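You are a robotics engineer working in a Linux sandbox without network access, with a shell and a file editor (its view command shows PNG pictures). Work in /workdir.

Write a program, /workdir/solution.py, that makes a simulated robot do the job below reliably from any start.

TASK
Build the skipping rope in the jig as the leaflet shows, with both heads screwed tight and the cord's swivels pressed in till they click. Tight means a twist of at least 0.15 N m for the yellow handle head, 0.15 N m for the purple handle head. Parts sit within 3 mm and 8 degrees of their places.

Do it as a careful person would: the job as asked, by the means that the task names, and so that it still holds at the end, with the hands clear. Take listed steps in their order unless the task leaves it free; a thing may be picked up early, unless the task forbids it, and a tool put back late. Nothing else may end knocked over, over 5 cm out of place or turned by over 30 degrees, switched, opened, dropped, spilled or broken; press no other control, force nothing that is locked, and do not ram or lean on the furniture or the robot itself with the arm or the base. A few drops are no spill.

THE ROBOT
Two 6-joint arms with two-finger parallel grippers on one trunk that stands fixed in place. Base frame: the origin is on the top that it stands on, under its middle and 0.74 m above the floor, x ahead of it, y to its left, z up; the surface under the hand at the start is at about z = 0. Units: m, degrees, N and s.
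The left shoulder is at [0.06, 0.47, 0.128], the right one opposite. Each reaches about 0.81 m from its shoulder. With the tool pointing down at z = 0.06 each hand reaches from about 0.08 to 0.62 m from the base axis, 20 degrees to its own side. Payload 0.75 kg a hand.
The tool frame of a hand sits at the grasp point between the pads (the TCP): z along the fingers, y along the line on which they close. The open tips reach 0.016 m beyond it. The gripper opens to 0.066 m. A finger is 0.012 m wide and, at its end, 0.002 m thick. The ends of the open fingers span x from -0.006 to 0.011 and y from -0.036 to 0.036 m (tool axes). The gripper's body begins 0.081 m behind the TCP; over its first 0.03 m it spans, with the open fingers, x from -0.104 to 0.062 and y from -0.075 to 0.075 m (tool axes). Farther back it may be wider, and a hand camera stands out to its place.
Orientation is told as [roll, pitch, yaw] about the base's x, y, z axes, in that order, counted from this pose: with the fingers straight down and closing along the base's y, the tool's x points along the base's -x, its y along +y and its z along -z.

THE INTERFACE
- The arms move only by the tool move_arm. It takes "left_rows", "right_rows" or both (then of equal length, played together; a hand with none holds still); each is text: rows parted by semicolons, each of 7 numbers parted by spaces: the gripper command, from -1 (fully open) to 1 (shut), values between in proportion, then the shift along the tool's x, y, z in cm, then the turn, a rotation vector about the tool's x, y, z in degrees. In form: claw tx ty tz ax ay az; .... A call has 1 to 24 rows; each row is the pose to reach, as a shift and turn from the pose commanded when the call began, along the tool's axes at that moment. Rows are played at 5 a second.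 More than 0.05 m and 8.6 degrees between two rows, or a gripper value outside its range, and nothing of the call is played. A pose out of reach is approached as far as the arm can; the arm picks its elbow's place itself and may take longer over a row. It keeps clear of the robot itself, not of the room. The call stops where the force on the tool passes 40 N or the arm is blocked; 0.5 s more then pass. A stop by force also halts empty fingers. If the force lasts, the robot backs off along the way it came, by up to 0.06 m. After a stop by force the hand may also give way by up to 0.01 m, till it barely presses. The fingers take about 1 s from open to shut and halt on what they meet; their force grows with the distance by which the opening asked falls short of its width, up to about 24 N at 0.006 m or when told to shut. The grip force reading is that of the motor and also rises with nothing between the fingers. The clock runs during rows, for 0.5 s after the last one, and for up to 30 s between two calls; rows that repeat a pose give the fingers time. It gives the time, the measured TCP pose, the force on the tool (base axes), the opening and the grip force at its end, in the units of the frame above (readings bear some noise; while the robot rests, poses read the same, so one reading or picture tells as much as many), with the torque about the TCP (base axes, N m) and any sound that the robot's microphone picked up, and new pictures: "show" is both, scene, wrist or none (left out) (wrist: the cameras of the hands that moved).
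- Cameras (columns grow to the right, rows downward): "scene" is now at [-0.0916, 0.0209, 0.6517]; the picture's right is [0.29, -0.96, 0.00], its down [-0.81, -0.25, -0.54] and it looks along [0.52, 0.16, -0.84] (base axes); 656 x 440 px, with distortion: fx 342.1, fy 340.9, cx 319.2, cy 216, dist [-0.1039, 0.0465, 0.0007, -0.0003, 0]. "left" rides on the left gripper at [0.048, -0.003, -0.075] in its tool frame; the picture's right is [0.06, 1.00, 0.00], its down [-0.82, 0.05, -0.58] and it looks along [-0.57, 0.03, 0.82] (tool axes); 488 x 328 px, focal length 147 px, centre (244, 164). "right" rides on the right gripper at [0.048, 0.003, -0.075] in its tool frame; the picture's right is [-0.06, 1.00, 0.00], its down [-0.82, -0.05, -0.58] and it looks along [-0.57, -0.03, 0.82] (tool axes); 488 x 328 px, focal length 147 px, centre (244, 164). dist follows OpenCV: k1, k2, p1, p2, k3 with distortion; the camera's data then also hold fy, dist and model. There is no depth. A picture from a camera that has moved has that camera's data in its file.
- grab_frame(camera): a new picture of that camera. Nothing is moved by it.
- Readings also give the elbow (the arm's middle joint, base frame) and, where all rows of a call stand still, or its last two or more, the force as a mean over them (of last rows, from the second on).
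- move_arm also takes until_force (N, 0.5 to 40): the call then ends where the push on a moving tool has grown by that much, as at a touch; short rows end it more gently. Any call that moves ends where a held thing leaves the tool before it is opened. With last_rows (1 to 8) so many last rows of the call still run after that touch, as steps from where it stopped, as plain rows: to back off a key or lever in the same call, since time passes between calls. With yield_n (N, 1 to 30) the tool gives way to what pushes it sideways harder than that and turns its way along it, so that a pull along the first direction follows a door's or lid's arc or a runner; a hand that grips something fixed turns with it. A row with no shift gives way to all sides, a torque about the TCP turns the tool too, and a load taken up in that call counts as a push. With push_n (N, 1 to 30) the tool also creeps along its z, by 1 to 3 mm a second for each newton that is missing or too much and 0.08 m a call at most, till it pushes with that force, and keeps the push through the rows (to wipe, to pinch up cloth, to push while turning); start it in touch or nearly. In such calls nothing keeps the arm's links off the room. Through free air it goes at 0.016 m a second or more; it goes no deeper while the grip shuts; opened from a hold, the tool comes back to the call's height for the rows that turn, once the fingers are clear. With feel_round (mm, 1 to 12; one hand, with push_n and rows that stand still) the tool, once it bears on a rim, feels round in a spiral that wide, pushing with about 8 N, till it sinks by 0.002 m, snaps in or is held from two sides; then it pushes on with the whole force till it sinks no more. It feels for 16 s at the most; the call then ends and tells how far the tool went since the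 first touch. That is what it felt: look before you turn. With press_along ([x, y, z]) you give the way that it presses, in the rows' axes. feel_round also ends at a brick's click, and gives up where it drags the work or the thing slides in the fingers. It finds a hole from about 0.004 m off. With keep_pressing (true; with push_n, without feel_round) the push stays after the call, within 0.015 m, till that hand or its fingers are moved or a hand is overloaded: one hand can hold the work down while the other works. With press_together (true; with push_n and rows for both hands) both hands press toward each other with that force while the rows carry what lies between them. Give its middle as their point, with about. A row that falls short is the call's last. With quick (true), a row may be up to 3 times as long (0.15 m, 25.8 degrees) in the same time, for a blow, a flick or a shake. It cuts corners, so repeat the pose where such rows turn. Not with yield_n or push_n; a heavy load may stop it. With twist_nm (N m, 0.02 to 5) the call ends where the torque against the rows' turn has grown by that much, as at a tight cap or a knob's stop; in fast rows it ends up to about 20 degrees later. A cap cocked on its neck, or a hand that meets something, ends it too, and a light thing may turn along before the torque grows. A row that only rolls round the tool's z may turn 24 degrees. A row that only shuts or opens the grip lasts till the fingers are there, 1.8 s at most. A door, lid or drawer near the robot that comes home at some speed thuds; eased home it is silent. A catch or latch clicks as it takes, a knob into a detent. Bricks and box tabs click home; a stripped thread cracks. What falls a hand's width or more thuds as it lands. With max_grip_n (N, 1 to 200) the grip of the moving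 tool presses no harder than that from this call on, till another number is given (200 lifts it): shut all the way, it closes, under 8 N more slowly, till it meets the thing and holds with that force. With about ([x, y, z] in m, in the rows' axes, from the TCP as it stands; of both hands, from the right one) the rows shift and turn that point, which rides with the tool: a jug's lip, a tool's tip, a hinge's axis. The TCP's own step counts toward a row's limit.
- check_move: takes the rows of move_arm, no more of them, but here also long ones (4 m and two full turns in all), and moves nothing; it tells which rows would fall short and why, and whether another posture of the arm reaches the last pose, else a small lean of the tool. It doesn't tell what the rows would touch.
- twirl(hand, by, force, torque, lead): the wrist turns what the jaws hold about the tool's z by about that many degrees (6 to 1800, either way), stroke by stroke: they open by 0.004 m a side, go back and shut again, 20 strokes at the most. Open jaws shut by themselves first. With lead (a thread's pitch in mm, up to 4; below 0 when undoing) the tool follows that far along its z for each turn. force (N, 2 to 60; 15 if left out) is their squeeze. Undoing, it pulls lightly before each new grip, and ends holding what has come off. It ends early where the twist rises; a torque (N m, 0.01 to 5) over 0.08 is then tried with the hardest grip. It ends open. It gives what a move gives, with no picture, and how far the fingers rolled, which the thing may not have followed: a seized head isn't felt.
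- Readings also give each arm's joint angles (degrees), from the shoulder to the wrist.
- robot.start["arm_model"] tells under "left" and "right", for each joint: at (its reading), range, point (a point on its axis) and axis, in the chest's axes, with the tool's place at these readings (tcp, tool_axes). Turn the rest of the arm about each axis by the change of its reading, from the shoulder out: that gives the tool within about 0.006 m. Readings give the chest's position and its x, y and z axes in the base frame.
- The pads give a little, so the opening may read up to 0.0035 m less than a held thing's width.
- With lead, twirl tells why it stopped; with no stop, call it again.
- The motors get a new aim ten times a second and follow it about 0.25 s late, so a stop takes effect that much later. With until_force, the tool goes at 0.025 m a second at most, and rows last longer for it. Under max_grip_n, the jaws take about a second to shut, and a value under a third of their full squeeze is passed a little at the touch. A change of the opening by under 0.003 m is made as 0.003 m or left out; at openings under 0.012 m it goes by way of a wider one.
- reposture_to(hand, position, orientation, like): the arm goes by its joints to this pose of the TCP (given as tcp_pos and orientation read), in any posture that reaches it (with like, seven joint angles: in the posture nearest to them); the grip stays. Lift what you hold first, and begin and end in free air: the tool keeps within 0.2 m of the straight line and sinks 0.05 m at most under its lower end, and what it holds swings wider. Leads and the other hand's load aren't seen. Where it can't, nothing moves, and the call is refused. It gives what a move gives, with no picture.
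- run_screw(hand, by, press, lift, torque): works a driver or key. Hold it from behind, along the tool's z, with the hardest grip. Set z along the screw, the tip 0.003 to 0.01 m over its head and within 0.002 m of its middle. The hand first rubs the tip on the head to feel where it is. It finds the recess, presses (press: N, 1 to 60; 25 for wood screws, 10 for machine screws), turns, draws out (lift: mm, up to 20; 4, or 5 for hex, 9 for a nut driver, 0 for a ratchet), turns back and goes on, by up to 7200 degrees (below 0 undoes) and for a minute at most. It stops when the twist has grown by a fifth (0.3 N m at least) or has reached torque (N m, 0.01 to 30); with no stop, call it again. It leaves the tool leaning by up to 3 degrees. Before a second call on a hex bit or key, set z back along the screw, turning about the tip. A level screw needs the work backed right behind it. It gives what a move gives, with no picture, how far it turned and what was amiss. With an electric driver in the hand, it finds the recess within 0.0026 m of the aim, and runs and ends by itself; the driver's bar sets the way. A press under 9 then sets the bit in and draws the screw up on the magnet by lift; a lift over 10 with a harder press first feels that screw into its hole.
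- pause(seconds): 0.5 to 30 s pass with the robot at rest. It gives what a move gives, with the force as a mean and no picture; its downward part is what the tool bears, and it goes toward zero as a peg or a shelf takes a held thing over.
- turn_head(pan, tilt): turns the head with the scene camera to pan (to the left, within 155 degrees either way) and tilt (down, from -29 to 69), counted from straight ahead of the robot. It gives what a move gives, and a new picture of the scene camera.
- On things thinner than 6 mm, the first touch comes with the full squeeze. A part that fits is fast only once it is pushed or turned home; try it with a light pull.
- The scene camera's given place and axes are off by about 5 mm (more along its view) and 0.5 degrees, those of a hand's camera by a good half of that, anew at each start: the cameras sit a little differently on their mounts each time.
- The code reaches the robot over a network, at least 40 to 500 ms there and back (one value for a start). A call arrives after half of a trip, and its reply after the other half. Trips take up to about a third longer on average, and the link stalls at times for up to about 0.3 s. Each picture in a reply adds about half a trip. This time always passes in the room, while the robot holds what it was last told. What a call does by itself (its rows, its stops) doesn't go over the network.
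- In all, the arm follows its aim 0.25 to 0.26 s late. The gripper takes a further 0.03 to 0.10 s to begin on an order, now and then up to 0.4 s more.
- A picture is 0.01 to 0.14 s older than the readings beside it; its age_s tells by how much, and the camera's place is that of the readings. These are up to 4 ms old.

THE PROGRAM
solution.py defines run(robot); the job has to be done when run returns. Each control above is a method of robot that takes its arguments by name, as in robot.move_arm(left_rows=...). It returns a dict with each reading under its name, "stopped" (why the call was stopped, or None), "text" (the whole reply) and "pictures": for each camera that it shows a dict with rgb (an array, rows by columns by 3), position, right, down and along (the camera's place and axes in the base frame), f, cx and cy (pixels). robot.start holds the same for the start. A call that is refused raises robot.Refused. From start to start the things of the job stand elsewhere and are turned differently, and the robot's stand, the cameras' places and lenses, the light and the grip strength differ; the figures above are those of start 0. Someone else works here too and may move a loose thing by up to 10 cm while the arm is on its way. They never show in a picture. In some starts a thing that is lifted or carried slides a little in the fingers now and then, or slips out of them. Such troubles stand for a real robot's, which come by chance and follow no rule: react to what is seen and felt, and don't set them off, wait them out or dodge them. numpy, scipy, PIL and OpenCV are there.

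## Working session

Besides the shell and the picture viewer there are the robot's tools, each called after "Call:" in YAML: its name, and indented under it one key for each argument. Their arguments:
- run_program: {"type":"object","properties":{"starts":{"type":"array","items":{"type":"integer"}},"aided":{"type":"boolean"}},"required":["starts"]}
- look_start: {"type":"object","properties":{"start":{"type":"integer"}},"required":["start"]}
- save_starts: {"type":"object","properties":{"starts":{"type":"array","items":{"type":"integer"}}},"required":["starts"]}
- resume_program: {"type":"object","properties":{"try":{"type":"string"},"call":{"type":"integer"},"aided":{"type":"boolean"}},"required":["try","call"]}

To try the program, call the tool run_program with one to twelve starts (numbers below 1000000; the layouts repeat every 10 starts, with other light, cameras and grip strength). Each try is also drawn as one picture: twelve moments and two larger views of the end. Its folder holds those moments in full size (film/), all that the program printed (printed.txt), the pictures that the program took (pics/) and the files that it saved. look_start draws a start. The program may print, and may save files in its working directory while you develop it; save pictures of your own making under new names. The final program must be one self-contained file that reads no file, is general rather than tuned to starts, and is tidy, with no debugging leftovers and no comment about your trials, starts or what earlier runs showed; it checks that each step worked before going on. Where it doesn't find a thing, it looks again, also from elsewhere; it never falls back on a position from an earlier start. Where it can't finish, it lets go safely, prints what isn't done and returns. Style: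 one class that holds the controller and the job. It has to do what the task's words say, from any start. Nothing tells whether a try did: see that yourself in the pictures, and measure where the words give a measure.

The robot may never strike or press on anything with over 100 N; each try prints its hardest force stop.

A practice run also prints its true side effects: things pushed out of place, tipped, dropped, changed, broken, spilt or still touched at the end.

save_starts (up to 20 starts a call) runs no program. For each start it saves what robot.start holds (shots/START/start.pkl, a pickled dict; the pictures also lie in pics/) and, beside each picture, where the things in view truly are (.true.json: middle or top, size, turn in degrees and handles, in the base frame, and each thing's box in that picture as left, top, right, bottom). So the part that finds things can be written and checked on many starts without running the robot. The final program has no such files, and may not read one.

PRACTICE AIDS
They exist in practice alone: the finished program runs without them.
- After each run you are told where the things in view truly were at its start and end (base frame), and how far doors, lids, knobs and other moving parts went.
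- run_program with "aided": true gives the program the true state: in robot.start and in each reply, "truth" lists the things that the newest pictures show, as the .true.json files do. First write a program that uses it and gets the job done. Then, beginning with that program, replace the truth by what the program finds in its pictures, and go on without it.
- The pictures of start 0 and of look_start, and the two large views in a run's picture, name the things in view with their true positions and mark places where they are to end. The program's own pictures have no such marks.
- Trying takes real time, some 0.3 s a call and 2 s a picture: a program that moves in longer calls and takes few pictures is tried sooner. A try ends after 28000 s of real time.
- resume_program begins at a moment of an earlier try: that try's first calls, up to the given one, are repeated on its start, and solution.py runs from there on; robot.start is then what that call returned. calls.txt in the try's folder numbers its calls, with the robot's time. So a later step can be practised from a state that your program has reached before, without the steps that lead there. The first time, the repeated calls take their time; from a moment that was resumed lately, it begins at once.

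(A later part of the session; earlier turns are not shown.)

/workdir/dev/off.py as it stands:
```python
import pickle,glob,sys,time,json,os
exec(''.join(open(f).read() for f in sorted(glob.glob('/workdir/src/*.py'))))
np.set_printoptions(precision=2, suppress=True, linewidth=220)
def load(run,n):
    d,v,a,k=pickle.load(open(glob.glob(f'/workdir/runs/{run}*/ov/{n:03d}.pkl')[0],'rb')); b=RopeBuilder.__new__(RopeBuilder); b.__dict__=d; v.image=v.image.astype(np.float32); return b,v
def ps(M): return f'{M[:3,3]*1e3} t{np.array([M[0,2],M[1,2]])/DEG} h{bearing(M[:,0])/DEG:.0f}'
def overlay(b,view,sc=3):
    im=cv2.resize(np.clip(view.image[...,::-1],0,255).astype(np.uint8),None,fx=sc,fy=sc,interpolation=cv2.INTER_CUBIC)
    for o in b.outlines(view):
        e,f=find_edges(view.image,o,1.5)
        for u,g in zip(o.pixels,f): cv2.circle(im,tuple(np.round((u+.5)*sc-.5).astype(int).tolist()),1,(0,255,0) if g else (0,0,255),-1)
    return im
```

```bash
cd /workdir; cat src/b_est.py | sed -n 1,330p
```

```text
class RopeBuilder:
    """The controller of both arms, the estimate of the scene, and the job."""

    def __init__(self, robot):
        self.robot, self.fallen = robot, False
        self.state, self.covariance = np.zeros(0), np.zeros((0, 0))
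        self.shake = self.reserve(6)
        self.things, self.furniture = [], [prism(lathe((35, 650)))]
        self.overview = self.new_camera("scene", None, [4 * MM, 4 * MM, 7 * MM] + [0.5 * DEG] * 3)
        self.left, self.right = self.hands = [self.new_hand(side) for side in ("left", "right")]
        self.jig, self.rack = self.new_thing("jig"), self.new_thing("rack")
        self.cores, self.heads, self.swivels = ({colour: self.new_thing(kind, colour) for colour in POCKET}
                                                for kind in ("core", "head", "swivel"))
        for _, kind, colour in STACKING:
            self.new_thing(kind, colour)
        self.take_readings(robot.start)
        for hand in self.hands:
            hand.aim = hand.joints.copy()

    def new_camera(self, name, hand, doubt):
        camera = Record(name=name, kind="camera", parent=hand, slot=self.reserve(6), rest=None,
                        edge_bias=self.reserve(len(TONES)), balance=None)
        self.forget(camera.slot, doubt)
        self.forget(camera.edge_bias, 0.2)
        self.state[camera.edge_bias] = list(TONES.values())
        return camera

    def new_hand(self, side):
        start = self.robot.start
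        model, chest = start["arm_model"][side], np.array(start["chest position"])
        axes = np.array(model["axis"])[JOINTS]
        tool = pose(model["tcp"] + chest, Rotation.from_matrix(np.transpose(model["tool_axes"])).as_matrix())
        hand = Record(name=side, kind="hand", parent=None, slot=self.reserve(9), rest=tool, jaws=OPEN,
                      pivots=np.array(model["point"])[JOINTS] + chest, axes=axes / length(axes)[:, None],
                      rest_joints=np.radians(model["at"])[JOINTS], limits=np.radians(model["range"])[JOINTS])
        self.forget(hand.slot, [0.7 * DEG] * 3 + [2.5 * DEG] * 3 + [5 * MM] * 3)
        hand.camera = self.new_camera(side, hand, [2 * MM] * 3 + [0.3 * DEG] * 3)
        hand.camera.rest = np.linalg.inv(self.reported_tool(hand, start)) @ self.reported_camera(start["pictures"][side])
        return hand

    # -------------------------------------------------------------- kinematics

    @staticmethod
    def forward(hand, joints):
        """The tool's pose at these joint angles, and the pivots and axes of the joints."""
        frame, pivots, axes = np.eye(4), [], []
        for pivot, axis, angle in zip(hand.pivots, hand.axes, joints - hand.rest_joints):
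            pivots.append(apply(frame, pivot))
            axes.append(frame[:3, :3] @ axis)
            rotation = turn(axis * angle)
            frame = frame @ pose(pivot - rotation @ pivot, rotation)
        return frame @ hand.rest, np.array(pivots), np.array(axes)

    def inverse(self, hand, goal, joints):
        """The joint angles near the given ones that reach a pose, or None."""
        for _ in range(25):
            tool, pivots, axes = self.forward(hand, joints)
            error = gap(tool, goal)
            if np.abs(error).max() < 1e-5:
                return joints
            jacobian = np.c_[np.cross(axes, tool[:3, 3] - pivots), axes]
            step = np.linalg.solve(jacobian @ jacobian.T + 1e-7 * np.eye(6), jacobian @ error)
            joints = joints + step * min(1, 0.4 / np.abs(step).max())
        return None

    def joints_for(self, hand, goal, near):
        """The readings at which the tool truly is at the goal, or None."""
        offsets, shift = np.split(self.state[hand.slot], [6])
        joints = self.inverse(hand, pose(-shift) @ goal, near + offsets)
        return None if joints is None else joints - offsets

    @staticmethod
    def reported_tool(hand, reply):
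        rotation = Rotation.from_euler("xyz", reply[hand.name + "_orientation"], degrees=True).as_matrix()
        return pose(reply[hand.name + "_tcp_pos"], rotation) @ pointing((0, 0, 0), 0)

    @staticmethod
    def reported_camera(picture):
        axes = np.transpose([picture["right"], picture["down"], picture["along"]])
        return pose(picture["position"], Rotation.from_matrix(axes).as_matrix())

    def refine_joints(self, hand, tool):
        """Poses are reported more finely than joint angles."""
        joints = self.inverse(hand, tool, hand.joints)
        if joints is not None and np.abs(joints - hand.joints).max() < 2 * DEG:
            hand.joints = joints

    def take_readings(self, reply):
        for hand in self.hands:
            hand.joints = np.radians(reply[hand.name + "_joint angles"])[JOINTS]
            self.refine_joints(hand, self.reported_tool(hand, reply))
            hand.opening = reply[hand.name + "_gripper_width"]
            hand.force, hand.moment = np.array(reply[hand.name + "_ft_force"]), np.array(reply[hand.name + "_moment"])
        return reply

    # ---------------------------------------------------------------- estimate

    def reserve(self, size):
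        self.state = np.r_[self.state, np.zeros(size)]
        self.covariance = np.pad(self.covariance, (0, size))
        return np.arange(len(self.state) - size, len(self.state))

    def forget(self, slot, doubt):
        self.state[slot] = self.covariance[slot] = self.covariance[:, slot] = 0
        self.loosen(slot, doubt)

    def loosen(self, slot, doubt):
        self.covariance[slot, slot] += np.square(doubt)

    def loosen_along(self, slot, doubt):
        self.covariance[np.ix_(slot, slot)] += np.outer(doubt, doubt)

    def new_thing(self, kind, colour=""):
        thing = Record(name=f"{colour} {kind}".strip(), kind=kind, colour=colour, slot=self.reserve(6),
                       found=False, upset=False, clicked=False, parent=None, support=0.0, shown=0.0)
        self.things.append(thing)
        return thing

    def known(self):
        return [thing for thing in self.things if thing.found]

    def attach(self, thing, parent, rest, doubt):
        """Puts a thing at a pose in its parent's frame; doubt is in mm and degrees along that frame's axes."""
        thing.found, thing.parent, thing.rest = True, parent, rest
        self.forget(thing.slot, np.multiply(doubt, [MM] * 3 + [DEG] * 3))

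    def set_loose(self, thing, place):
        """Notes roughly where a part rests; one that lies may be propped up on something."""
        long = thing.kind == "core"
        doubt = [6, 6, 5 if long else 2, 6, 6, 8] if is_lying(place) else [6, 6, 0, 0, 0, 8 * long]
        self.attach(thing, None, place, doubt)
        thing.upset |= is_lying(place)

    def lose(self, thing):
        """Notes that a part is gone, and that things may have fallen over."""
        thing.found, thing.parent = False, None
        thing.upset = self.fallen = True

    def jolt_rack(self, thing):
        """Allows for the rack, which stands loose, having shifted while one of its parts was handled."""
        if (thing.kind, thing.colour) in RACK_SLOTS:
            self.loosen(self.rack.slot[[0, 1, 5]], [2.5 * MM, 2.5 * MM, DEG])

    def hand_over(self, thing, parent, doubt):
        """Gives a thing another parent and leaves it where it is."""
        self.attach(thing, parent, np.linalg.inv(self.where(parent)) @ self.where(thing), doubt)

    def local(self, node, change=0):
        """A node's pose in its parent's frame."""
        values = self.state[node.slot] + change
        if node.kind == "hand":
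            return pose(values[6:]) @ self.forward(node, node.joints + values[:6])[0]
        if node.kind == "camera":
            return node.rest @ moved(np.eye(4), values + self.state[self.shake])
        return moved(node.rest, values)

    def where(self, node):
        """The estimated pose of a thing, a hand or a camera."""
        if node is None:
            return np.eye(4)
        return self.where(node.parent) @ self.local(node)

    def sway(self, node):
        """How a node moves with each entry of the state: shift at the origin and rotation, 6 x n."""
        if node is None:
            return np.zeros((6, len(self.state)))
        sway, parent = self.sway(node.parent), self.where(node.parent)
        back = np.linalg.inv(parent @ self.local(node))
        for index, nudge in zip(node.slot, 1e-6 * np.eye(len(node.slot))):
            change = parent @ self.local(node, nudge) @ back
            sway[:, index] = 1e6 * change[[0, 1, 2, 2, 0, 1], [3, 3, 3, 1, 2, 0]]
        if node.kind == "camera":
            sway[:, self.shake] = sway[:, node.slot]
        return sway

    # ------------------------------------------------------------------ vision

    def snap(self, camera):
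        """Takes a picture, balanced in colour on the table."""
        picture = self.robot.grab_frame(camera=camera.name)["pictures"][camera.name]
        if camera.parent:
            self.refine_joints(camera.parent, self.reported_camera(picture) @ np.linalg.inv(camera.rest))
        else:
            camera.rest = self.reported_camera(picture)
        self.forget(self.shake, [0.15 * MM] * 3 + [0.05 * DEG] * 3)
        view = Record(camera=camera, image=picture["rgb"].astype(np.float32),
                      focal=np.array([picture["f"], picture.get("fy", picture["f"])]),
                      centre=np.array([picture["cx"], picture["cy"]]) - 0.5, distortion=picture.get("dist", np.zeros(5)))
        if camera.balance is None:
            table = block(range(150, 520, 10), range(-300, 600, 10), (0,))
            pixels = project(view, apply(np.linalg.inv(self.where(camera)), table))
            colours = sample(view.image, pixels[None, in_picture(view, pixels)])[0]
            colours = colours[colours[:, 1] > 80]
            camera.balance = np.float32([0.895, 1, 1.08] / np.median(colours / colours[:, 1:2], axis=0))
        view.image *= camera.balance
        return view

    def pieces(self):
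        """Every convex piece in the scene: its owner, its points in the owner's frame, and its tone."""
        for thing in self.known():
            for points, tone in SHAPES[thing.kind]:
                if thing.kind == "ring" and thing.parent and thing.parent.kind == "hand":
                    across = self.local(thing)[1, :3]
                    points = points + np.outer(points @ across, across) * (thing.parent.opening / (29 * MM) - 1)
                yield thing, points, thing.colour if tone == "own" else tone
        for hand in self.hands:
            for mirror in ([1, 1, 1], [1, -1, 1]):
                yield hand, (FINGER + [0, hand.opening / 2, 0]) * mirror, "dark"
                yield hand, (KNUCKLE + [0, hand.opening / 2, 0]) * mirror, None
            yield hand, PALM, None
            tool, pivots, _ = self.forward(hand, hand.joints)
            for link in ([1, 2], [2, 4]):
                ends = apply(np.linalg.inv(tool), pivots[link])
                yield hand, (ends[:, None] + block(*[(-28, 28)] * 3)).reshape(-1, 3), None

    def traces(self, view):
        """The whole outline of every piece in front of the camera."""
        back, places, traced = np.linalg.inv(self.where(view.camera)), {}, []
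        for owner, points, tone in self.pieces():
            if id(owner) not in places:
                places[id(owner)] = back @ self.where(owner)
            points = apply(places[id(owner)], points)
            if points[:, 2].min() > 15 * MM:
                outline = trace(view, points)
                outline.owner, outline.tone, outline.place = owner, tone, places[id(owner)]
                traced.append(outline)
        return traced

    @staticmethod
    def hides(other, outline):
        """Whether one piece may cover another's edge, or blend with it."""
        first, second = other.owner, outline.owner
        if other is outline or np.any(other.low > outline.high + 2) or np.any(other.high < outline.low - 2):
            return False
        if other.tone == outline.tone and outline.tone in POCKET:
            return not (first.kind == second.kind == "ring" and first.parent and first.parent is second.parent)
        if first is second or first.kind in FOOTPRINTS:
            return False
        if second.parent is first and second.kind in ("ring", "counter"):
            return other.depth < outline.depth + 30 * MM and np.ptp(other.spots, axis=0).max() > 40 * MM
        return second.kind in FOOTPRINTS or other.depth < outline.depth or other.tone == second.colour

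    def visible(self, view, outline, traced):
        """Which points of an outline the picture should show as a clean edge."""
        owner, holder = outline.owner, outline.owner.parent
        clear = in_picture(view, outline.pixels)
        if outline.tone is None or not clear.any():
            return clear & False
        heights = apply(np.linalg.inv(outline.place), outline.spots)[:, 2]
        if owner.kind == "hand":
            return clear & (np.abs(heights + 7 * MM) < 20 * MM) & (owner is view.camera.parent and owner.jaws > 40 * MM)
        if holder and holder.kind in FOOTPRINTS:
            clear &= heights + owner.rest[2, 3] > HEIGHT[holder.kind] - MM
        for other in traced:
            if other.tone == "bore":
                if outline.tone == "bore" and other.owner is owner and other is not outline:
                    clear &= (outside(other, outline.pixels) < -4) & (not holder or holder.kind == "hand")
            elif self.hides(other, outline):
                clear &= outside(other, outline.pixels) > 2
        return clear

    def outlines(self, view):
        """The edges that the picture should show, with how their pixels depend on the state."""
        eye, eye_sway, traced = self.where(view.camera), self.sway(view.camera), self.traces(view)
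        sways, shown = {}, []
        for outline in traced:
            owner, clear = outline.owner, self.visible(view, outline, traced)
            if clear.sum() < 5:
                continue
            if id(owner) not in sways:
                sways[id(owner)] = self.sway(owner) - eye_sway
            spots, pixels, normals = outline.spots[clear], outline.pixels[clear], outline.normals[clear]
            slope = np.stack([(project(view, spots + 1e-6 * axis) - pixels) * 1e6 for axis in eye[:3, :3]], -1)
            lever = np.concatenate([slope, np.cross(apply(eye, spots)[:, None], slope)], -1)
            tone, normals = (owner.colour, -normals) if outline.tone == "bore" else (outline.tone, normals)
            shown.append(Record(owner=owner, tone=tone, pixels=pixels, normals=normals, lever=lever,
                                sway=sways[id(owner)], whole=len(clear) * (outline.tone != "bore"),
                                scale=view.focal[0] / outline.depth))
        return shown

    def align(self, view):
        """Finds a rough fit among random draws from the estimate, where the doubt is too wide for edges."""
        outlines = [o for o in self.outlines(view) if o.tone not in ("any", "dark")]
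        if not outlines:
            return
        values, vectors = np.linalg.eigh(self.covariance)
        root = vectors * np.sqrt(np.maximum(values, 0))
        drift = np.concatenate([o.lever[::3] @ (o.sway @ root) for o in outlines])
        if np.percentile(np.sqrt(np.square(drift).sum((1, 2))), 97) < 1.5:
            return
        modes = np.linalg.svd(drift.reshape(-1, len(root)), full_matrices=False)[2][:6].T
        pixels, normals = (np.concatenate([getattr(o, key)[::3] for o in outlines]) for key in ("pixels", "normals"))
        tones = np.concatenate([[o.tone] * len(o.pixels[::3]) for o in outlines])
        best, random = np.zeros(6), np.random.default_rng(0)
        for spread, blur in ((1.3, 3.0), (0.5, 2.5), (0.25, 2.0), (0.12, 1.5), (0.06, 1.0)):
            draws = best + spread * np.r_[np.zeros((1, 6)), random.standard_normal((1200, 6))]
            trial = pixels + np.moveaxis(drift @ modes @ draws.T, -1, 0)
            scores = -0.15 * np.square(draws).sum(1)
            for tone in set(tones):
                level, mine = cv2.GaussianBlur(tone_of(view.image, tone), (0, 0), blur), tones == tone
                step = 1.3 * blur * normals[mine]
                scores += (sample(level, trial[:, mine] - step) - sample(level, trial[:, mine] + step)).sum(1)
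            best = draws[scores.argmax()]
        self.state = self.state + root @ modes @ best

    def fit(self, view):
        """Updates the estimate from a picture, and notes for each thing how much of it shows and agrees."""
        prior, unit = self.state.copy(), np.eye(len(self.state))
        self.align(view)
        for reach in (5.0, 3.0, 2.0, 1.5):
            information, pull, counts = 0 * unit, 0 * prior, {}
            for outline in self.outlines(view):
                bias = view.camera.edge_bias[list(TONES).index(outline.tone)]
                outline.pixels = outline.pixels + self.state[bias] * outline.normals
                edges, found = find_edges(view.image, outline, reach)
                tally = [np.sum(found & (np.abs(edges) < 1)), len(found), outline.whole]
                counts[id(outline.owner)] = counts.get(id(outline.owner), 0) + np.array(tally)
                if found.mean() < 0.4:
                    continue
                noise = 0.25 * reach
                weights = found / (noise ** 2 + edges ** 2)
                # The points of one outline share small errors, from the picture and from the shape's model.
                upright = outline.normals[:, 1:] ** [0, 1, 2]
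                shared = np.c_[0.13 * outline.normals, np.full(len(edges), 0.13), 0.15 * MM * outline.scale * upright]
                weighted = shared * weights[:, None]
                weights = np.diag(weights) - weighted @ np.linalg.solve(np.eye(6) + shared.T @ weighted, weighted.T)
                lever = np.c_[np.einsum("pi,pij->pj", outline.normals, outline.lever), np.ones(len(edges))]
                sway = np.vstack([outline.sway, unit[bias]])
                information += sway.T @ (lever.T @ weights @ lever) @ sway
                pull += sway.T @ (lever.T @ weights @ edges)
```

```bash
cd /workdir; cat src/b_est.py | sed -n 330,590p
```

```text
                pull += sway.T @ (lever.T @ weights @ edges)
            covariance = np.linalg.solve(unit + self.covariance @ information, self.covariance)
            self.state = prior + covariance @ (pull + information @ (self.state - prior))
        self.covariance = (covariance + covariance.T) / 2
        for thing in self.things:
            agreeing, clear, whole = counts.get(id(thing), (0, 0, 1))
            thing.support, thing.shown = agreeing / max(clear, 1), clear / max(whole, 1)
        return view

    def look(self, camera):
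        """Takes a picture and fits it; loose parts that are not where they were are sought in it."""
        view = self.snap(camera)
        for hand in self.hands:
            self.loosen(hand.slot[:6], 0.006 * DEG)
        before = self.state.copy(), self.covariance.copy()
        self.fit(view)
        held = camera.parent and self.held(camera.parent)
        for enough, aside in ((0.75, 0.7 * MM), (0.42, 3 * MM)):
            if held and held.support < enough:
                before = self.allow_for_slide(view, held, before, aside)
        for thing in self.known():
            if self.is_loose(thing) and thing.shown > 0.6 and thing.support < 0.45:
                distance = length(gap(self.where(camera), self.where(thing))[:3])
                thing.found = view.focal[0] * 30 * MM / distance < 16
        finds = self.recognise(view)
        if finds:
            self.state, self.covariance = before
            for thing, place in finds:
                self.set_loose(thing, place)
            self.fit(view)
        return view

    def allow_for_slide(self, view, thing, before, aside):
        """Fits again as if a held part had slid down or aside; returns the prior that agrees better."""
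        support = thing.support
        self.state, self.covariance = before[0].copy(), before[1].copy()
        self.loosen(thing.slot[:5], [aside, 0.3 * MM, aside, 0.5 * DEG, 2 * DEG])
        self.loosen_along(thing.slot[:3], 5 * MM * self.where(thing.parent)[2, :3])
        loosened = self.state.copy(), self.covariance.copy()
        self.fit(view)
        if thing.support > support + 0.15:
            return loosened
        self.state, self.covariance = before
        self.fit(view)
        return before

    def try_poses(self, view, thing, places):
        """Fits a picture with a loose or held part at each of some poses, and keeps the first that agrees best."""
        before, results = (self.state, self.covariance), []
        for place in places:
            self.state, self.covariance = before[0].copy(), before[1].copy()
            if thing.parent:
                self.attach(thing, thing.parent, place, ROUGHLY_HELD)
            else:
                self.set_loose(thing, place)
            self.tell_ends(self.fit(view), thing)
            results.append((thing.support, thing.shown, thing.rest, self.state, self.covariance))
        thing.support, thing.shown, thing.rest, self.state, self.covariance = max(results, key=lambda result: result[0])

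    def other(self, hand):
        return self.right if hand is self.left else self.left

    def held(self, hand):
        return next((thing for thing in self.things if thing.parent is hand), None)

    @staticmethod
    def is_loose(thing):
        return thing.parent is None and thing.kind in GRIPS

    # ------------------------------------------------------------------ search

    def from_above(self, view, image, height):
        """A picture as it would look from straight above if all that it shows were at one height."""
        points = apply(np.linalg.inv(self.where(view.camera)), TABLE + height * UP)
        pixels = project(view, points)
        return sample(np.float32(image), pixels) * (in_picture(view, pixels) & (points[..., 2] > MM))

    def find_fixture(self, view, fixture):
        """Looks for the jig or the rack by its footprint."""
        footprint = FOOTPRINTS[fixture.kind]
        layers = [np.min([self.from_above(view, tone_of(view.image, tone), z * MM) for z in heights], 0)
                  for tone, heights, *_ in footprint]
        around = np.stack(np.meshgrid(*[np.arange(-136, 137, 2)] * 2, indexing="ij"), -1)
        best = 0.4
        for heading in np.arange(-180, 180, 3) * DEG:
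            scores = 1
            for layer, (_, _, middle, half, radius, wall) in zip(layers, footprint):
                beyond = np.abs(around @ turn(heading * UP)[:2, :2] - middle) - half
                out = length(np.maximum(beyond, 0)) + np.minimum(beyond.max(-1), 0) - radius
                inner, outer = (out < -1) & (out > -wall), (out > 2) & (out < 7)
                scores = scores * np.sqrt(np.maximum(sum_over(layer, inner / inner.sum() - outer / outer.sum()), 0))
            if scores.max() > best:
                best, spot = scores.max(), TABLE.reshape(-1, 3)[scores.argmax()]
                self.attach(fixture, None, standing(spot, heading), [10, 10, 0, 0, 0, 3])

    def boards(self, view, free):
        """The leaflets: large white things, which lean back from where they meet the table."""
        white, yellow, purple = (self.from_above(view, tone_of(view.image, tone) * free, 0) > 0.5
                                 for tone in ("white", "yellow", "purple"))
        printed = np.uint8(mean_over(white | yellow | purple, disc(4)) > 0.5)
        large = cv2.morphologyEx(printed, cv2.MORPH_OPEN, np.ones((33, 33)))
        count, labels = cv2.connectedComponents(large)
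        return [prism(TABLE[labels == label], top=0.3, taper=0.25)
                for label in range(1, count) if white[labels == label].mean() > 0.5]

    @staticmethod
    def attitudes(kind):
        """The ways in which a part can stand, and those in which it can lie, with its middle over the origin."""
        radius = 12 * MM if kind == "core" else SHAPES[kind][0][0][:, 0].max()
        lying = pose(radius * UP, turn([0, (94 if kind == "core" else 90) * DEG, 0])) @ pose(-HEIGHT[kind] / 2 * UP)
        headings = range(0, 180 if kind in ("ring", "counter") else 360, 6 if kind == "core" else 15)
        rolls = (0, 90, 180) if kind == "swivel" else (0,)
        return ([spun(heading) for heading in {"core": range(0, 90, 15), "swivel": ()}.get(kind, (0,))],
                [spun(heading) @ lying @ spun(roll) for heading in headings for roll in rolls])

    def floor_under(self, eye, spot):
        """The point on the table or on a fixture that a low part rests on, if it is seen in line with a spot."""
        for fixture in (self.jig, self.rack):
            top = prism(apply(self.where(fixture), SHAPES[fixture.kind][0][0]))
            if outside(top, in_line(eye, spot, top.top + LOW)) < 0:
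                return in_line(eye, spot, top.top + LOW) - LOW * UP
        return in_line(eye, spot, LOW) - LOW * UP

    def match(self, view, level, free, spot, kind, ways):
        """Compares the colour round a spot with a part's silhouettes: the best score, its floor point and attitude."""
        eye, size, middle = self.where(view.camera), 130 if kind == "core" else 48, HEIGHT[kind] / 2 * UP
        floor = self.floor_under(eye[:3, 3], spot)
        ray = floor + apply(ways[0], middle) - eye[:3, 3]
        facing = pose(eye[:3, 3], Rotation.align_vectors([ray], [UP])[0].as_matrix())
        rays = np.stack(np.meshgrid(*[np.arange(-size, size + 1) * MM] * 2, [length(ray)]), -1)[:, :, 0]
        pixels = project(view, apply(np.linalg.inv(eye) @ facing, rays))
        seen = sample(free, pixels) * in_picture(view, pixels)
        patch, results = sample(level, pixels) * seen, []
        for way in ways:
            place = np.linalg.inv(facing) @ pose(floor) @ way
            mask, bore = np.zeros(seen.shape, np.uint8), int(kind == "ring")
            for points, tone in SHAPES[kind]:
                points, piece = apply(place, points), 0 * mask
                paint(piece, points[:, :2] / points[:, 2:] * length(ray) / MM + size, 1)
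                mask, bore = mask | piece * (tone == "own"), bore * piece if tone == "bore" else bore
            blurred = cv2.GaussianBlur(np.float32(mask * (1 - bore)), (0, 0), length(ray) / view.focal[0] / MM + 0.5)
            around, scores = sum_over(patch ** 2, cv2.dilate(mask, disc(9))) + 1, 0
            for edge in (0.5, 0.7):     # blur makes some colours look smaller
                model = np.clip(0.5 + 2 * (blurred - edge), 0, 1)
                whole = around + sum_over(0.35 + 0.65 * seen, model ** 2)
                scores = np.maximum(scores, 2 * sum_over(patch, model) / whole)
            scores *= length(rays[..., :2]) < 0.45 * size * MM
            over = apply(way, middle)[2]
            sighted = in_line(eye[:3, 3], apply(facing, rays.reshape(-1, 3)[scores.argmax()]), floor[2] + over)
            results.append((scores.max(), sighted - over * UP, way))
        return max(results, key=lambda result: result[0])

    def guesses(self, view, level, free, spot, kind):
        """The best pose of a part that stands at a patch of colour, and of one that lies there, with their scores."""
        eye = self.where(view.camera)[:3, 3]
        close = length(spot - eye) < 1.3 * MM * view.focal[0]
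        may_lie = {"core": eye[2] > 0.26, "swivel": True}.get(kind, self.fallen and close)
        for ways, odds in zip(self.attitudes(kind), (1, 0.98 * may_lie)):
            if ways and odds:
                first = np.r_[in_line(eye, spot, apply(ways[0], HEIGHT[kind] / 2 * UP)[2])[:2], LOW]
                _, floor, way = self.match(view, level, free, first, kind, ways)
                score, floor, way = self.match(view, level, free, floor + LOW * UP, kind, [way])
                yield odds * score, pose(floor) @ way

    def unexplained(self, view, tones=None):
        """A mask of the picture without the known things; of the fixtures only pieces in these tones count."""
        taken = np.zeros(view.image.shape[:2], np.uint8)
        for outline in self.traces(view):
            if tones is None or outline.owner.kind not in FOOTPRINTS or outline.tone in tones:
                paint(taken, outline.corners, 1)
        return np.float32(1 - cv2.dilate(taken, disc(2)))

    def patches(self, view, colour):
        """How much each pixel has of a part's colour, and a mask of those that no known thing explains."""
        level = cv2.medianBlur(tone_of(view.image, colour), 3)
        if colour == "yellow":      # of which the wood has a tinge
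            level = np.where(self.unexplained(view, ["wood"]), level, np.maximum(2.5 * level - 1.5, 0))
        return level, self.unexplained(view, None if colour == "white" else [colour])

    def recognise(self, view):
        """Seeks the missing parts among the patches of colour that no known thing explains: [(part, pose)]."""
        missing = [thing for thing in self.things if thing.kind in GRIPS and not thing.found]
        if not missing:
            return []
        boards, eye, candidates = self.boards(view, self.unexplained(view)), self.where(view.camera), []
        for colour in sorted({thing.colour for thing in missing}):
            level, free = self.patches(view, colour)
            for board in boards:
                paint(free, project(view, apply(np.linalg.inv(eye), board.corners)), 0)
            density = mean_over(mean_over(self.from_above(view, level * free, LOW), disc(7)), disc(2))
            peaks = (density > 0.35) & (density == cv2.dilate(density, disc(12)))
            peaks &= length(TABLE - eye[:3, 3]) < view.focal[0] * 30 * MM / 9
            for spot in TABLE[peaks & (density < 0.9999)] + LOW * UP:
                if all(outside(board, spot) > 0 for board in self.furniture):
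                    for kind in sorted({thing.kind for thing in missing if thing.colour == colour}):
                        candidates += [(*guess, kind, colour) for guess in self.guesses(view, level, free, spot, kind)]
        finds, spots = [], []
        for score, place, kind, colour in sorted(candidates, key=lambda candidate: -candidate[0]):
            if score < 0.82:
                break
            spot = apply(place, HEIGHT[kind] / 2 * UP)
            takers = [thing for thing in missing if (thing.kind, thing.colour) == (kind, colour)]
            if takers and all(length(spot - other) > 24 * MM for other in spots):
                missing = [thing for thing in missing if thing is not takers[0]]
                finds.append((takers[0], place))
                spots.append(spot)
        return finds

    def reconsider(self, view, thing):
        """Settles from a close picture how a part that may have fallen rests."""
        places, thing.found = [self.where(thing)], False
        spot = in_line(self.where(view.camera)[:3, 3], apply(places[0], HEIGHT[thing.kind] / 2 * UP), LOW)
        guesses = self.guesses(view, *self.patches(view, thing.colour), spot, thing.kind)
        places += [place for score, place in guesses if score > 0.8]
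        rolls = (0, 90, 180, 270) if thing.kind == "swivel" else (0,)
        self.try_poses(view, thing, [place @ spun(roll) for place in places for roll in rolls])

    def colours(self, view, thing, points):
        """The picture's colours at a two-dimensional array of points on a thing."""
        place = np.linalg.inv(self.where(view.camera)) @ self.where(thing)
        return sample(view.image, project(view, apply(place, points)))

    def is_upside_down(self, view, head):
        """Whether a head shows its wide thread where its narrow bore was thought to be, or the reverse."""
        sight = apply(np.linalg.inv(self.where(head)), self.where(view.camera)[:3, 3]) - HEIGHT["head"] / 2 * UP
        end = 38 * (sight[2] > 0)
        inner, outer = np.median(self.colours(view, head, [lathe((5.2, end)), lathe((10.5, end))]).mean(-1), 1)
        return abs(sight[2]) > 0.55 * length(sight) and (inner < 0.78 * outer if end else inner > 0.88 * outer)

    def find_pin(self, view, swivel):
        """The rotation, in a lying swivel's own frame, that brings its pin to where it glints in the picture."""
        rotations = np.outer(np.arange(-180, 180, 4) * DEG, self.where(swivel)[2, :3])
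        pin = block((0,), (0,), range(1, 7)) - WAIST
        glints = np.median(self.colours(view, swivel, [WAIST + pin @ turn(-each) for each in rotations]).min(-1), 1)
        return rotations[glints.argmax()] * (glints.max() > 1.3 * np.percentile(glints, 88))

    def tell_ends(self, view, thing):
        """Turns the estimate of a fallen head or swivel round if the picture shows its ends elsewhere."""
        rotation = 0 * UP
        if thing.kind == "head" and thing.upset and self.is_upside_down(view, thing):
            rotation = np.array([0, np.pi, 0])
        if thing.kind == "swivel" and is_lying(self.where(thing)):
            rotation = self.find_pin(view, thing)
        if length(rotation) > 25 * DEG:
            turned = self.local(thing) @ pose(WAIST, turn(rotation)) @ pose(-WAIST)
            self.attach(thing, thing.parent, turned, [2, 2, 1] + [6 * (thing.kind == "swivel")] * 3)
            self.fit(view)

    def read_display(self, view, counter):
        """The heading in which one looks straight at the counter's dark display, or None if an edge of it is hidden."""
        place = self.where(counter)
        angles = bearing(apply(np.linalg.inv(place), self.where(view.camera)[:3, 3])) + np.arange(-62, 63) * DEG
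        wall = np.array([[[17 * np.cos(a), 17 * np.sin(a), z] for z in range(8, 27)] for a in angles]) * MM
        levels = np.percentile(self.colours(view, counter, wall).mean(-1), 30, axis=1)
        rises = np.convolve(np.log(levels + 5), np.sign(np.arange(7, -8, -1)) / 7, "valid")
        scores = np.maximum(-rises[:-42], 0) * np.maximum(rises[42:], 0)
        return bearing(place[:, 0]) + angles[28 + scores.argmax()] + np.pi if scores.max() > 0.2 ** 2 else None
```

```bash
cd /workdir; cat src/a_head.py
```

```text
"""Builds the skipping rope in its jig, in the order of the leaflet.

One Kalman estimate holds the errors of both arms and of the cameras together
with the poses of all things. Each picture refines it by fitting the outlines of
the things' known shapes, and all moves are planned in the frame so corrected.
Lengths are in metres and angles in radians; a pose is a 4 x 4 matrix.
"""
import itertools
from types import SimpleNamespace as Record

import cv2
import numpy as np
from scipy.spatial import KDTree
from scipy.spatial.transform import Rotation

MM = 0.001
DEG = np.pi / 180
UP = np.array([0.0, 0.0, 1.0])
JOINTS = [0, 1, 3, 4, 5, 6]     # the real ones among the seven that are reported
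FRICTION = np.array([0.18, 0.55, 0.42, 0.25, 0.22, 0.25]) * DEG     # how far each joint trails its aim
BENT = 14 * DEG         # the least bend of the elbow and of the wrist
OPEN = 66 * MM
WIDER = 14 * MM         # how much farther the jaws open for a part that may lie askew
STROKE = 160 * DEG      # how far the wrist rolls to either side when screwing
LIFT = 25 * MM          # how far a part is first lifted straight up
TWIST = 0.28            # N m at the wrist: the 0.15 asked for, the joint's friction, and some to spare
HOVER = 6 * MM          # how high over its place a part is lined up
LOW = 15 * MM           # the height at which pictures are searched for parts
STAND_OFF = 55 * MM     # from where a hand takes its last look at a part
NEATLY_HELD, ROUGHLY_HELD = [1, 1.5, 0.5, 1, 0.5, 0], [1.5, 1.5, 1.5, 3, 3, 3]      # doubts, in mm and degrees


# ------------------------------------------------------------------ geometry

def turn(vector):
    """The rotation matrix of a rotation vector."""
    return cv2.Rodrigues(np.array(vector, float))[0]


def pose(position=(0, 0, 0), rotation=np.eye(3)):
    frame = np.eye(4)
    frame[:3, :3], frame[:3, 3] = rotation, position
    return frame


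def apply(frame, points):
    return np.asarray(points) @ frame[:3, :3].T + frame[:3, 3]


def gap(first, second):
    """The shift and the rotation vector that lead from one pose to another."""
    rotation = Rotation.from_matrix(second[:3, :3] @ first[:3, :3].T)
    return np.r_[second[:3, 3] - first[:3, 3], rotation.as_rotvec()]


def moved(frame, step):
    """A pose after a step of the kind that gap returns."""
    return pose(frame[:3, 3] + step[:3], turn(step[3:6]) @ frame[:3, :3])


def raised(frame, height):
    return pose(height * UP) @ frame


def standing(position, heading=0.0):
    return pose(position, turn(heading * UP))


def spun(degrees):
    return standing((0, 0, 0), degrees * DEG)


def pointing(position, heading, lean=0.0):
    """A tool pose with the fingers down, or leaning out towards the heading."""
    return pose(position, turn(heading * UP) @ turn([0, -lean, 0]) @ np.diag([-1.0, 1.0, -1.0]))


def bearing(vector):
    return np.arctan2(vector[1], vector[0])


def in_line(eye, spot, height):
    """The point at a height on the line of sight to a spot."""
    return eye + (spot - eye) * (height - eye[2]) / (spot - eye)[2]


def is_lying(frame):
    return abs(frame[2, 2]) < 0.7


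def wrapped(angle, period=2 * np.pi):
    return (angle + period / 2) % period - period / 2


def ramped(values):
    """The lowest sequence that stays above the given one and changes by 15 mm a step at most."""
    steps = np.arange(len(values))
    return (values - 15 * MM * np.abs(steps - steps[:, None])).max(1)


def length(vectors):
    return np.linalg.norm(vectors, axis=-1)


# -------------------------------------------------------------------- shapes

def lathe(*profile):
    """Points of a round solid, from (radius, height) pairs in mm."""
    angles = np.linspace(0, 2 * np.pi, 48, endpoint=False)
    return np.array([[r * np.cos(a), r * np.sin(a), z] for r, z in profile for a in angles]) * MM


def block(xs, ys, zs):
    """Corners of a box, from its extents in mm."""
    return np.array(list(itertools.product(xs, ys, zs))) * MM


# A shape is a list of convex pieces, each with the tone by which its outline is found:
# "own" is the thing's colour, "any" takes whatever contrast there is, and "bore" is one end of a through hole.
SHAPES = {
    "jig": [(block((-85, 85), (-34.9, 34.9), (25.9,)), "any"),
            (block((-63.2, -32.8), (-30.2, -19.8), (26,)), "yellow"),
            (block((32.8, 63.2), (-30.2, -19.8), (26,)), "purple"),
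            (block((-85, 85), (-35, 35), (0, 26)), None), (block((-103, 103), (-12, 12), (0, 6)), None)],
    "rack": [(block((-120.2, 110.2), (-30.1, 30.1), (0, 20.2)), "wood")],
    "core": [(lathe((15, 20), (15, 24)), "own"),
             (lathe((7.7, 24), (7.7, 124.8)), "own"),
             (lathe((6.6, 124.8), (6.6, 136.2), (5.6, 137)), "own"),
             (block((-11, 11), (-11, 11), (0, 20)), "own")],
    "ring": [(lathe((13.6, 0), (15, 1.5), (15, 15.5), (13.7, 17)), "own"),
             (lathe((8.7, 0.7)), "bore"), (lathe((8.7, 16.3)), "bore")],
    "counter": [(lathe((16.4, 0), (16.9, 1), (16.9, 33), (16.4, 34)), "own"), (lathe((8.7, 33.1)), "any")],
    "head": [(lathe((15.7, 0), (15.5, 34.9), (11.8, 38)), "own"), (lathe((3.3, 36.7)), "any")],
    "swivel": [(lathe((7.5, 9), (8.45, 10.5), (8.45, 25.3), (5.3, 30)), "own"),
               (lathe((2.8, 7), (2.8, 11.5), (1.5, 13.2))[:, [0, 2, 1]] + 26 * MM * UP, "own"),
               (lathe((2.5, 0), (2.5, 9)), None)],
}
HEIGHT = {"jig": 26 * MM, "rack": 20 * MM, "core": 137 * MM, "ring": 17 * MM, "counter": 34 * MM,
          "head": 38 * MM, "swivel": 30 * MM}
POCKET = {"yellow": np.array([-48, 0, 7.8]) * MM, "purple": np.array([48, 0, 7.8]) * MM}
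RACK_SLOTS = {("core", "purple"): (-90, 0, 4), ("core", "yellow"): (-30, 0, 4),
              ("swivel", "yellow"): (30, 0, 11), ("swivel", "purple"): (90, 0, 11)}
FLANGE, HEAD_SEAT = 24 * MM, 126.3 * MM     # heights on a core
SWIVEL_SEAT = 29 * MM                       # height of the pin's tip in a head
WAIST = 19 * MM * UP                        # the middle of a head, and of a swivel's body

# The leaflet's steps 3 to 8: (handle, part, colour of the part).
STACKING = [("yellow", "ring", "purple"), ("purple", "ring", "yellow"),
            ("yellow", "ring", "yellow"), ("purple", "ring", "purple"),
            ("yellow", "ring", "purple"), ("purple", "ring", "yellow"),
            ("yellow", "ring", "yellow"), ("purple", "ring", "purple"),
            ("yellow", "counter", "white"), ("purple", "ring", "yellow"),
            ("purple", "ring", "purple")]

# How parts are taken: at which height, how far the grasp point stays short of it, the jaws' width and force,
# the tool's leans and headings on the part in degrees, and how exactly the part has to be aimed at its place.
ALL_ROUND = range(0, 360, 10)
GRIPS = {
    "core": Record(height=97 * MM, short=0, width=44 * MM, force=200,
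                   leans=(32, 40), headings=ALL_ROUND, aim=0.9 * MM),
    "ring": Record(height=8.5 * MM, short=10 * MM, width=44 * MM, force=5,
                   leans=(0, -12, 12, -24), headings=ALL_ROUND, aim=1.2 * MM),
    "counter": Record(height=17 * MM, short=4 * MM, width=48 * MM, force=200,
                      leans=(0, -12, 12, -24), headings=ALL_ROUND, aim=1.1 * MM),
    "head": Record(height=19 * MM, short=4 * MM, width=46 * MM, force=200,
                   leans=(0,), headings=ALL_ROUND, aim=0.8 * MM),
    "swivel": Record(height=22 * MM, short=10 * MM, width=30 * MM, force=200,
                     leans=(20, 30, 40, 48, 55), headings=range(42, 139, 8), aim=0.6 * MM),
}

# How a part feels for its place: mm ahead of the hand, which its camera judges worst, mm aside, and degrees of turn.
GROPING = [(0, 0, 0), (0, 0, 4), (0, 0, -4), (1.2, 0, 0), (0, 0, 0), (-1.2, 0, 0), (0, 0, 9), (0, 0, -9), (2.4, 0, 0),
           (3.6, 0, 0), (0, 1.2, 0), (0, -1.2, 0), (-2.4, 0, 0), (4.8, 0, 0), (-3.6, 0, 0)]

# The fixtures from above: (tone, heights, middle, half sizes, corner radius, wall), in mm.
FOOTPRINTS = {
    "jig": [("yellow", (26,), (-48, -25), (15, 5), 0, 9), ("purple", (26,), (48, -25), (15, 5), 0, 9)],
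    "rack": [("wood", (2, 19), (-5, 0), (115, 30), 0, 12), ("purple", (26,), (-90, 0), (0, 0), 15, 15)],
}
TABLE = np.stack(np.meshgrid(np.arange(-40, 720, 2), np.arange(-500, 820, 2), [0], indexing="ij"), -1)[:, :, 0] * MM
TONES = {"yellow": -0.45, "purple": -0.3, "wood": -0.35, "dark": 0.3, "white": -0.15, "any": -0.1}  # with edge offsets

FINGER = np.array([[7.8, 3.47, 16], [17.71, 21.7, -30], [-2.61, 0.84, 15], [-21.85, 5.92, -40]]) * MM
KNUCKLE = np.vstack([block((-24, 25), (6, 46), (-42, -62)), FINGER[[1, 3]]])
PALM = block((-45, 35), (-75, 75), (-78, -200))
JAW = np.vstack([block(np.linspace(-6 - 0.32 * back, 9 + 0.36 * back, 3 + back // 14),
                       np.linspace(0, 3 + 0.5 * back, 2 + back // 20), (16 - back,)) for back in range(0, 60, 7)])
GRIPPER = np.vstack([block(range(-32, 33, 8), range(-80, 81, 8), (-73, -100)),      # rail
                     block(range(34, 67, 8), range(-12, 13, 8), (-71, -92)),        # camera
                     block(range(-116, -35, 8), range(-28, 29, 8), (-93, -140)),    # housing
                     block(range(-40, 41, 20), range(-40, 41, 20), (-135, -215))])  # wrist


# ------------------------------------------------------------------ pictures

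def tone_of(colours, tone):
    """How much white-balanced colours have of a tone, from 0 to 1."""
    red, green, blue = np.moveaxis(colours, -1, 0)
    level = np.maximum(np.maximum(red, green), blue) + 20
    if tone == "yellow":
        amount = (np.minimum(green, red) - blue) / level * 2 - 0.2
    elif tone == "purple":
        amount = (np.minimum(1.15 * red, blue) - green) / level / 0.3
    elif tone == "wood":
        amount = (red - blue) / level / 0.3
    elif tone == "white":
        warmth, greenness = (red - blue) / level, (green - (red + blue) / 2) / level
        amount = np.min([10 * warmth + 1.25, 3 - 10 * warmth, 2.5 - 35 * np.abs(greenness), (level - 75) / 30], 0)
    else:
        amount = (150 - level) / 70
    return np.clip(amount, 0, 1)


def sample(image, pixels, method=cv2.INTER_LINEAR):
    """The image's values at a two-dimensional array of pixel positions."""
    return cv2.remap(image, pixels.astype(np.float32), None, method, borderMode=cv2.BORDER_REPLICATE)


def project(view, points):
    """Pixels of points that are given in the camera's own frame."""
    flat = points[..., :2] / np.maximum(points[..., 2:], MM)
    x, y = flat[..., 0], flat[..., 1]
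    k1, k2, p1, p2, k3 = view.distortion
    r2 = np.minimum(x * x + y * y, 4)
    skew = np.stack([2 * p1 * x * y + p2 * (r2 + 2 * x * x), p1 * (r2 + 2 * y * y) + 2 * p2 * x * y], -1)
    return (flat * (1 + r2 * (k1 + r2 * (k2 + r2 * k3)))[..., None] + skew) * view.focal + view.centre


def in_picture(view, pixels):
    return np.all((pixels > 4) & (pixels < np.array(view.image.shape[1::-1]) - 5), axis=-1)


def trace(view, points):
    """The outline of a convex piece in the camera's frame: evenly spaced points with their normals."""
    pixels = project(view, points)
    order = cv2.convexHull(pixels.astype(np.float32), returnPoints=False)[:, 0]
    corners, starts, ends = pixels[order], points[order], points[np.roll(order, -1)]
    sides = np.roll(corners, -1, 0) - corners
    spans = length(sides) + 1e-9
    normals = sides[:, ::-1] * [1, -1] / spans[:, None]
    walked = np.r_[0, np.cumsum(spans)]
    stops = np.linspace(0, walked[-1], int(np.clip(walked[-1] / 2, 12, 160)), endpoint=False)
    side = np.searchsorted(walked, stops, "right") - 1
    share = (stops - walked[side]) / spans[side]
    share = share * starts[side, 2] / (share * starts[side, 2] + (1 - share) * ends[side, 2])
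    spots = starts[side] + share[:, None] * (ends - starts)[side]
    return Record(spots=spots, pixels=project(view, spots), normals=normals[side], depth=length(points).mean(),
                  walls=np.c_[normals, -(normals * corners).sum(1)], corners=corners,
                  low=corners.min(0), high=corners.max(0))


def prism(points, top=None, taper=0.0):
    """The upright prism around some points: its walls and its top."""
    corners = cv2.convexHull(np.float32(points[:, :2]))[:, 0]
    sides = np.roll(corners, -1, 0) - corners
    corners, sides = corners[length(sides) > MM / 2], sides[length(sides) > MM / 2]
    normals = sides[:, ::-1] * [1, -1] / length(sides)[:, None]
    walls = np.c_[normals, np.full(len(sides), taper), -(normals * corners).sum(1)]
    return Record(walls=walls, corners=np.pad(corners, [(0, 0), (0, 1)]), top=top or points[:, 2].max())


def outside(shape, points):
    """How far points lie beyond the walls of an outline or a prism."""
    return (points @ shape.walls[:, :-1].T + shape.walls[:, -1]).max(-1)


def paint(mask, pixels, value):
    """Fills the convex hull of some pixel positions."""
    cv2.fillConvexPoly(mask, cv2.convexHull(np.int32(np.clip(pixels, -4000, 4000) * 16)), value, shift=4)


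def disc(radius):
    return cv2.getStructuringElement(cv2.MORPH_ELLIPSE, (2 * radius + 1, 2 * radius + 1))


def sum_over(image, mask):
    return cv2.filter2D(np.float32(image), -1, np.float32(mask), borderType=cv2.BORDER_CONSTANT)


def mean_over(image, mask):
    return sum_over(image, mask / mask.sum())


def find_edges(image, outline, reach):
    """For each point of an outline: how far out the edge lies, in pixels, and whether there is one."""
    offsets = np.arange(-reach - 3, reach + 3.01, 0.25)
    strips = sample(image, outline.pixels[:, None] + outline.normals[:, None] * offsets[:, None], cv2.INTER_CUBIC)
    plain = outline.tone in ("any", "white")
    levels = strips / 70 if plain else tone_of(strips, outline.tone)
    at = np.arange(12, len(offsets) - 12)
    contrast = levels[:, at - 3] + levels[:, at - 6] - levels[:, at + 3] - levels[:, at + 6]
    if plain:
        contrast = length(contrast)
    best = at[contrast.argmax(1)]
    window = np.arange(len(best))[:, None], best[:, None] + np.arange(-9, 10)

    def halfway(values):
        rise = (values - values[:, :1]) / (values[:, -1:] - values[:, :1] + 1e-6)
        return offsets[best + 9] + 0.125 - np.clip(2 * rise - 0.5, 0, 1).sum(1) / 4

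    colours = strips[window]
    edges = halfway((colours * (colours[:, -2] - colours[:, 1])[:, None]).sum(2))
    if outline.tone in POCKET:
        edges = (edges + halfway(levels[window])) / 2
    return edges, (contrast.max(1) > 0.65) & (best > at[0]) & (best < at[-1])
```

```bash
cd /workdir; grep -v '^settle' runs/029_start109/out.txt | grep -nE 'missing|wcou' | cut -c1-220 | head -40; ls runs/029_start109 runs/029_start109/pics | head -40; grep display -A1 runs/029_start109/out.txt
```

```text
2:missing ['yellow head', 'purple head', 'purple ring', 'yellow ring'] finds [('purple ring', [436.0, 381.0], 0), ('purple ring', [337.0, 443.0], 0), ('purple ring', [378.0, 344.0], 0), ('yellow ring', [259.0, 483.0], 0)
5:missing ['purple head', 'yellow ring', 'yellow ring'] finds [('purple head', [448.0, 500.0], 0), ('yellow ring', [391.0, 507.0], 0)] 2
8:missing ['yellow ring'] finds [('yellow ring', [382.0, 582.0], 0)] 1
135:missing ['purple ring'] finds [('purple ring', [228.0, 428.0], 0)] 1
313:look 611 left wcou:0.1
318:look 618 left wcou:0.1
323:look 625 left wcou:0.2
328:look 632 left wcou:0.2
334:missing ['white counter'] finds [('white counter', [511.0, 443.0], 0)] 1
344:look 649 left wcou:0.2
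349:look 656 left wcou:0.2
354:look 663 left wcou:0.2
359:look 670 left wcou:0.2
365:missing ['white counter'] finds [('white counter', [513.0, 440.0], 0)] 1
375:look 687 left wcou:0.2
380:look 694 left wcou:0.2
385:look 701 left wcou:0.2
390:look 708 left wcou:0.2
396:missing ['white counter'] finds [('white counter', [457.0, 434.0], 0)] 1
531:look 1080 left wcou:0.4
runs/029_start109:
calls.txt
ck_1080.pkl
ck_110.pkl
ck_1156.pkl
ck_1283.pkl
ck_181.pkl
ck_220.pkl
ck_251.pkl
ck_286.pkl
ck_319.pkl
ck_379.pkl
ck_420.pkl
ck_454.pkl
ck_487.pkl
ck_750.pkl
ck_767.pkl
ck_815.pkl
ck_846.pkl
ck_938.pkl
ck_959.pkl
film
film.png
out.txt
ov
pics
play.pkl
printed.txt
rc.txt
solution.py

runs/029_start109/pics:
000_left.json
000_left.png
000_right.json
000_right.png
000_scene.json
000_scene.png
006_scene.json
006_scene.png
display 755 None
TRUE skip counter [0.338, 0.187, 0.117] yaw -10.0 tilt 0 [0.1, 0.134]
--
display 758 -10.3
TRUE skip counter [0.338, 0.187, 0.117] yaw -10.0 tilt 0 [0.1, 0.134]
--
display 766 -86.3
TRUE skip counter [0.338, 0.188, 0.117] yaw -86.0 tilt 0 [0.1, 0.134]
--
display 941 -100.2
TRUE skip counter [0.338, 0.189, 0.117] yaw -100.0 tilt 0 [0.1, 0.134]
--
display 950 -96.4
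TRUE skip counter [0.338, 0.189, 0.117] yaw -95.0 tilt 0 [0.1, 0.134]
--
display 958 -94.2
TRUE skip counter [0.338, 0.189, 0.117] yaw -94.0 tilt 0 [0.1, 0.134]
```

```bash
cd /workdir; sed -n 1,12p runs/029_start109/out.txt | cut -c1-900; ls runs/029_start109/pics | tr '\n' ' ' | cut -c1-1500; cat dev/zoom.py | head -30; cat dev/mk.sh
```

```text
look 7 scene
missing ['yellow head', 'purple head', 'purple ring', 'yellow ring'] finds [('purple ring', [436.0, 381.0], 0), ('purple ring', [337.0, 443.0], 0), ('purple ring', [378.0, 344.0], 0), ('yellow ring', [259.0, 483.0], 0)] 10
look 7 scene
look 8 left
missing ['purple head', 'yellow ring', 'yellow ring'] finds [('purple head', [448.0, 500.0], 0), ('yellow ring', [391.0, 507.0], 0)] 2
look 8 left
look 10 left
missing ['yellow ring'] finds [('yellow ring', [382.0, 582.0], 0)] 1
look 10 left
look 12 left
look 14 left
look 17 left
000_left.json 000_left.png 000_right.json 000_right.png 000_scene.json 000_scene.png 006_scene.json 006_scene.png 007_scene.json 007_scene.png 008_scene.json 008_scene.png 009_left.json 009_left.png 012_left.json 012_left.png 014_left.json 014_left.png 017_left.json 017_left.png 021_left.json 021_left.png 023_left.json 023_left.png 026_left.json 026_left.png 028_right.json 028_right.png 031_right.json 031_right.png 039_left.json 039_left.png 047_left.json 047_left.png 053_left.json 053_left.png 054_scene.json 054_scene.png 057_left.json 057_left.png 058_scene.json 058_scene.png 066_left.json 066_left.png 067_scene.json 067_scene.png 084_left.json 084_left.png 085_scene.json 085_scene.png 088_left.json 088_left.png 089_scene.json 089_scene.png 1005_left.json 1005_left.png 1006_left.json 1006_left.png 1013_left.json 1013_left.png 1019_left.json 1019_left.png 1025_left.json 1025_left.png 1026_right.json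 1026_right.png 1030_left.json 1030_left.png 1031_right.json 1031_right.png 1037_left.json 1037_left.png 1038_right.json 1038_right.png 1047_left.json 1047_left.png 1048_right.json 1048_right.png 1051_left.json 1051_left.png 1052_right.json 1052_right.png 1130_left.json 1130_left.png 1137_left.json 1137_left.png 1153_left.json 1153_left.png 1167_left.json 1167_left.png 1168_right.json 1168_right.png 1179_left.json 1179_left.png 1180_right.json 1180_right.png 1207_left.json 1207_left.png 1215_right.json 1215_right.png 1222_right.json 1222_right.png 1233_right.json 1233_right.png 12
exec(open('/workdir/dev/off.py').read())
# zoom.py run thingname height n...
tiles=[]
for n in map(int,sys.argv[4:]):
    b,v=load(sys.argv[1],n); b.fit(v); s=[t for t in b.things if t.name==sys.argv[2]]; s=next((t for t in s if t.parent and t.parent.kind=='hand'),s[0])
    P=np.linalg.inv(b.where(v.camera))@b.where(s)
    c=project(v,apply(P,float(sys.argv[3])*MM*UP)); R=int(v.focal[0]*.03/P[2,3]); sc=200/R
    M=np.float32([[sc,0,(R-c[0])*sc],[0,sc,(R-c[1])*sc]])
    im=cv2.warpAffine(np.clip(v.image[...,::-1]*1.3,0,255).astype(np.uint8),M,(400,400),flags=cv2.INTER_CUBIC)
    for o in b.traces(v):
        if o.owner is s and o.tone is None:
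            for u in o.pixels: cv2.circle(im,tuple(np.int32((u-c+R)*sc).tolist()),1,(255,255,0),-1)
    for o in b.outlines(v):
        e,f=find_edges(v.image,o,1.5)
        for u,g in zip(o.pixels,f): cv2.circle(im,tuple(np.int32((u-c+R)*sc).tolist()),1,(0,255,0) if g else (0,0,255),-1)
    cv2.putText(im,f'{n} {v.camera.name} s{s.support:.2f}',(3,14),0,.5,(0,0,255)); tiles.append(im)
k=min(len(tiles),3) if len(tiles)!=4 else 2
while len(tiles)%k: tiles.append(0*tiles[0])
cv2.imwrite('/workdir/v/z.png',np.vstack([np.hstack(tiles[i:i+k]) for i in range(0,len(tiles),k)]))
cd /workdir; cat src/a_head.py src/b_est.py src/c_move.py src/d_job.py dev/wrap.py dev/$1.py > solution.py; python3 -m py_compile solution.py
```

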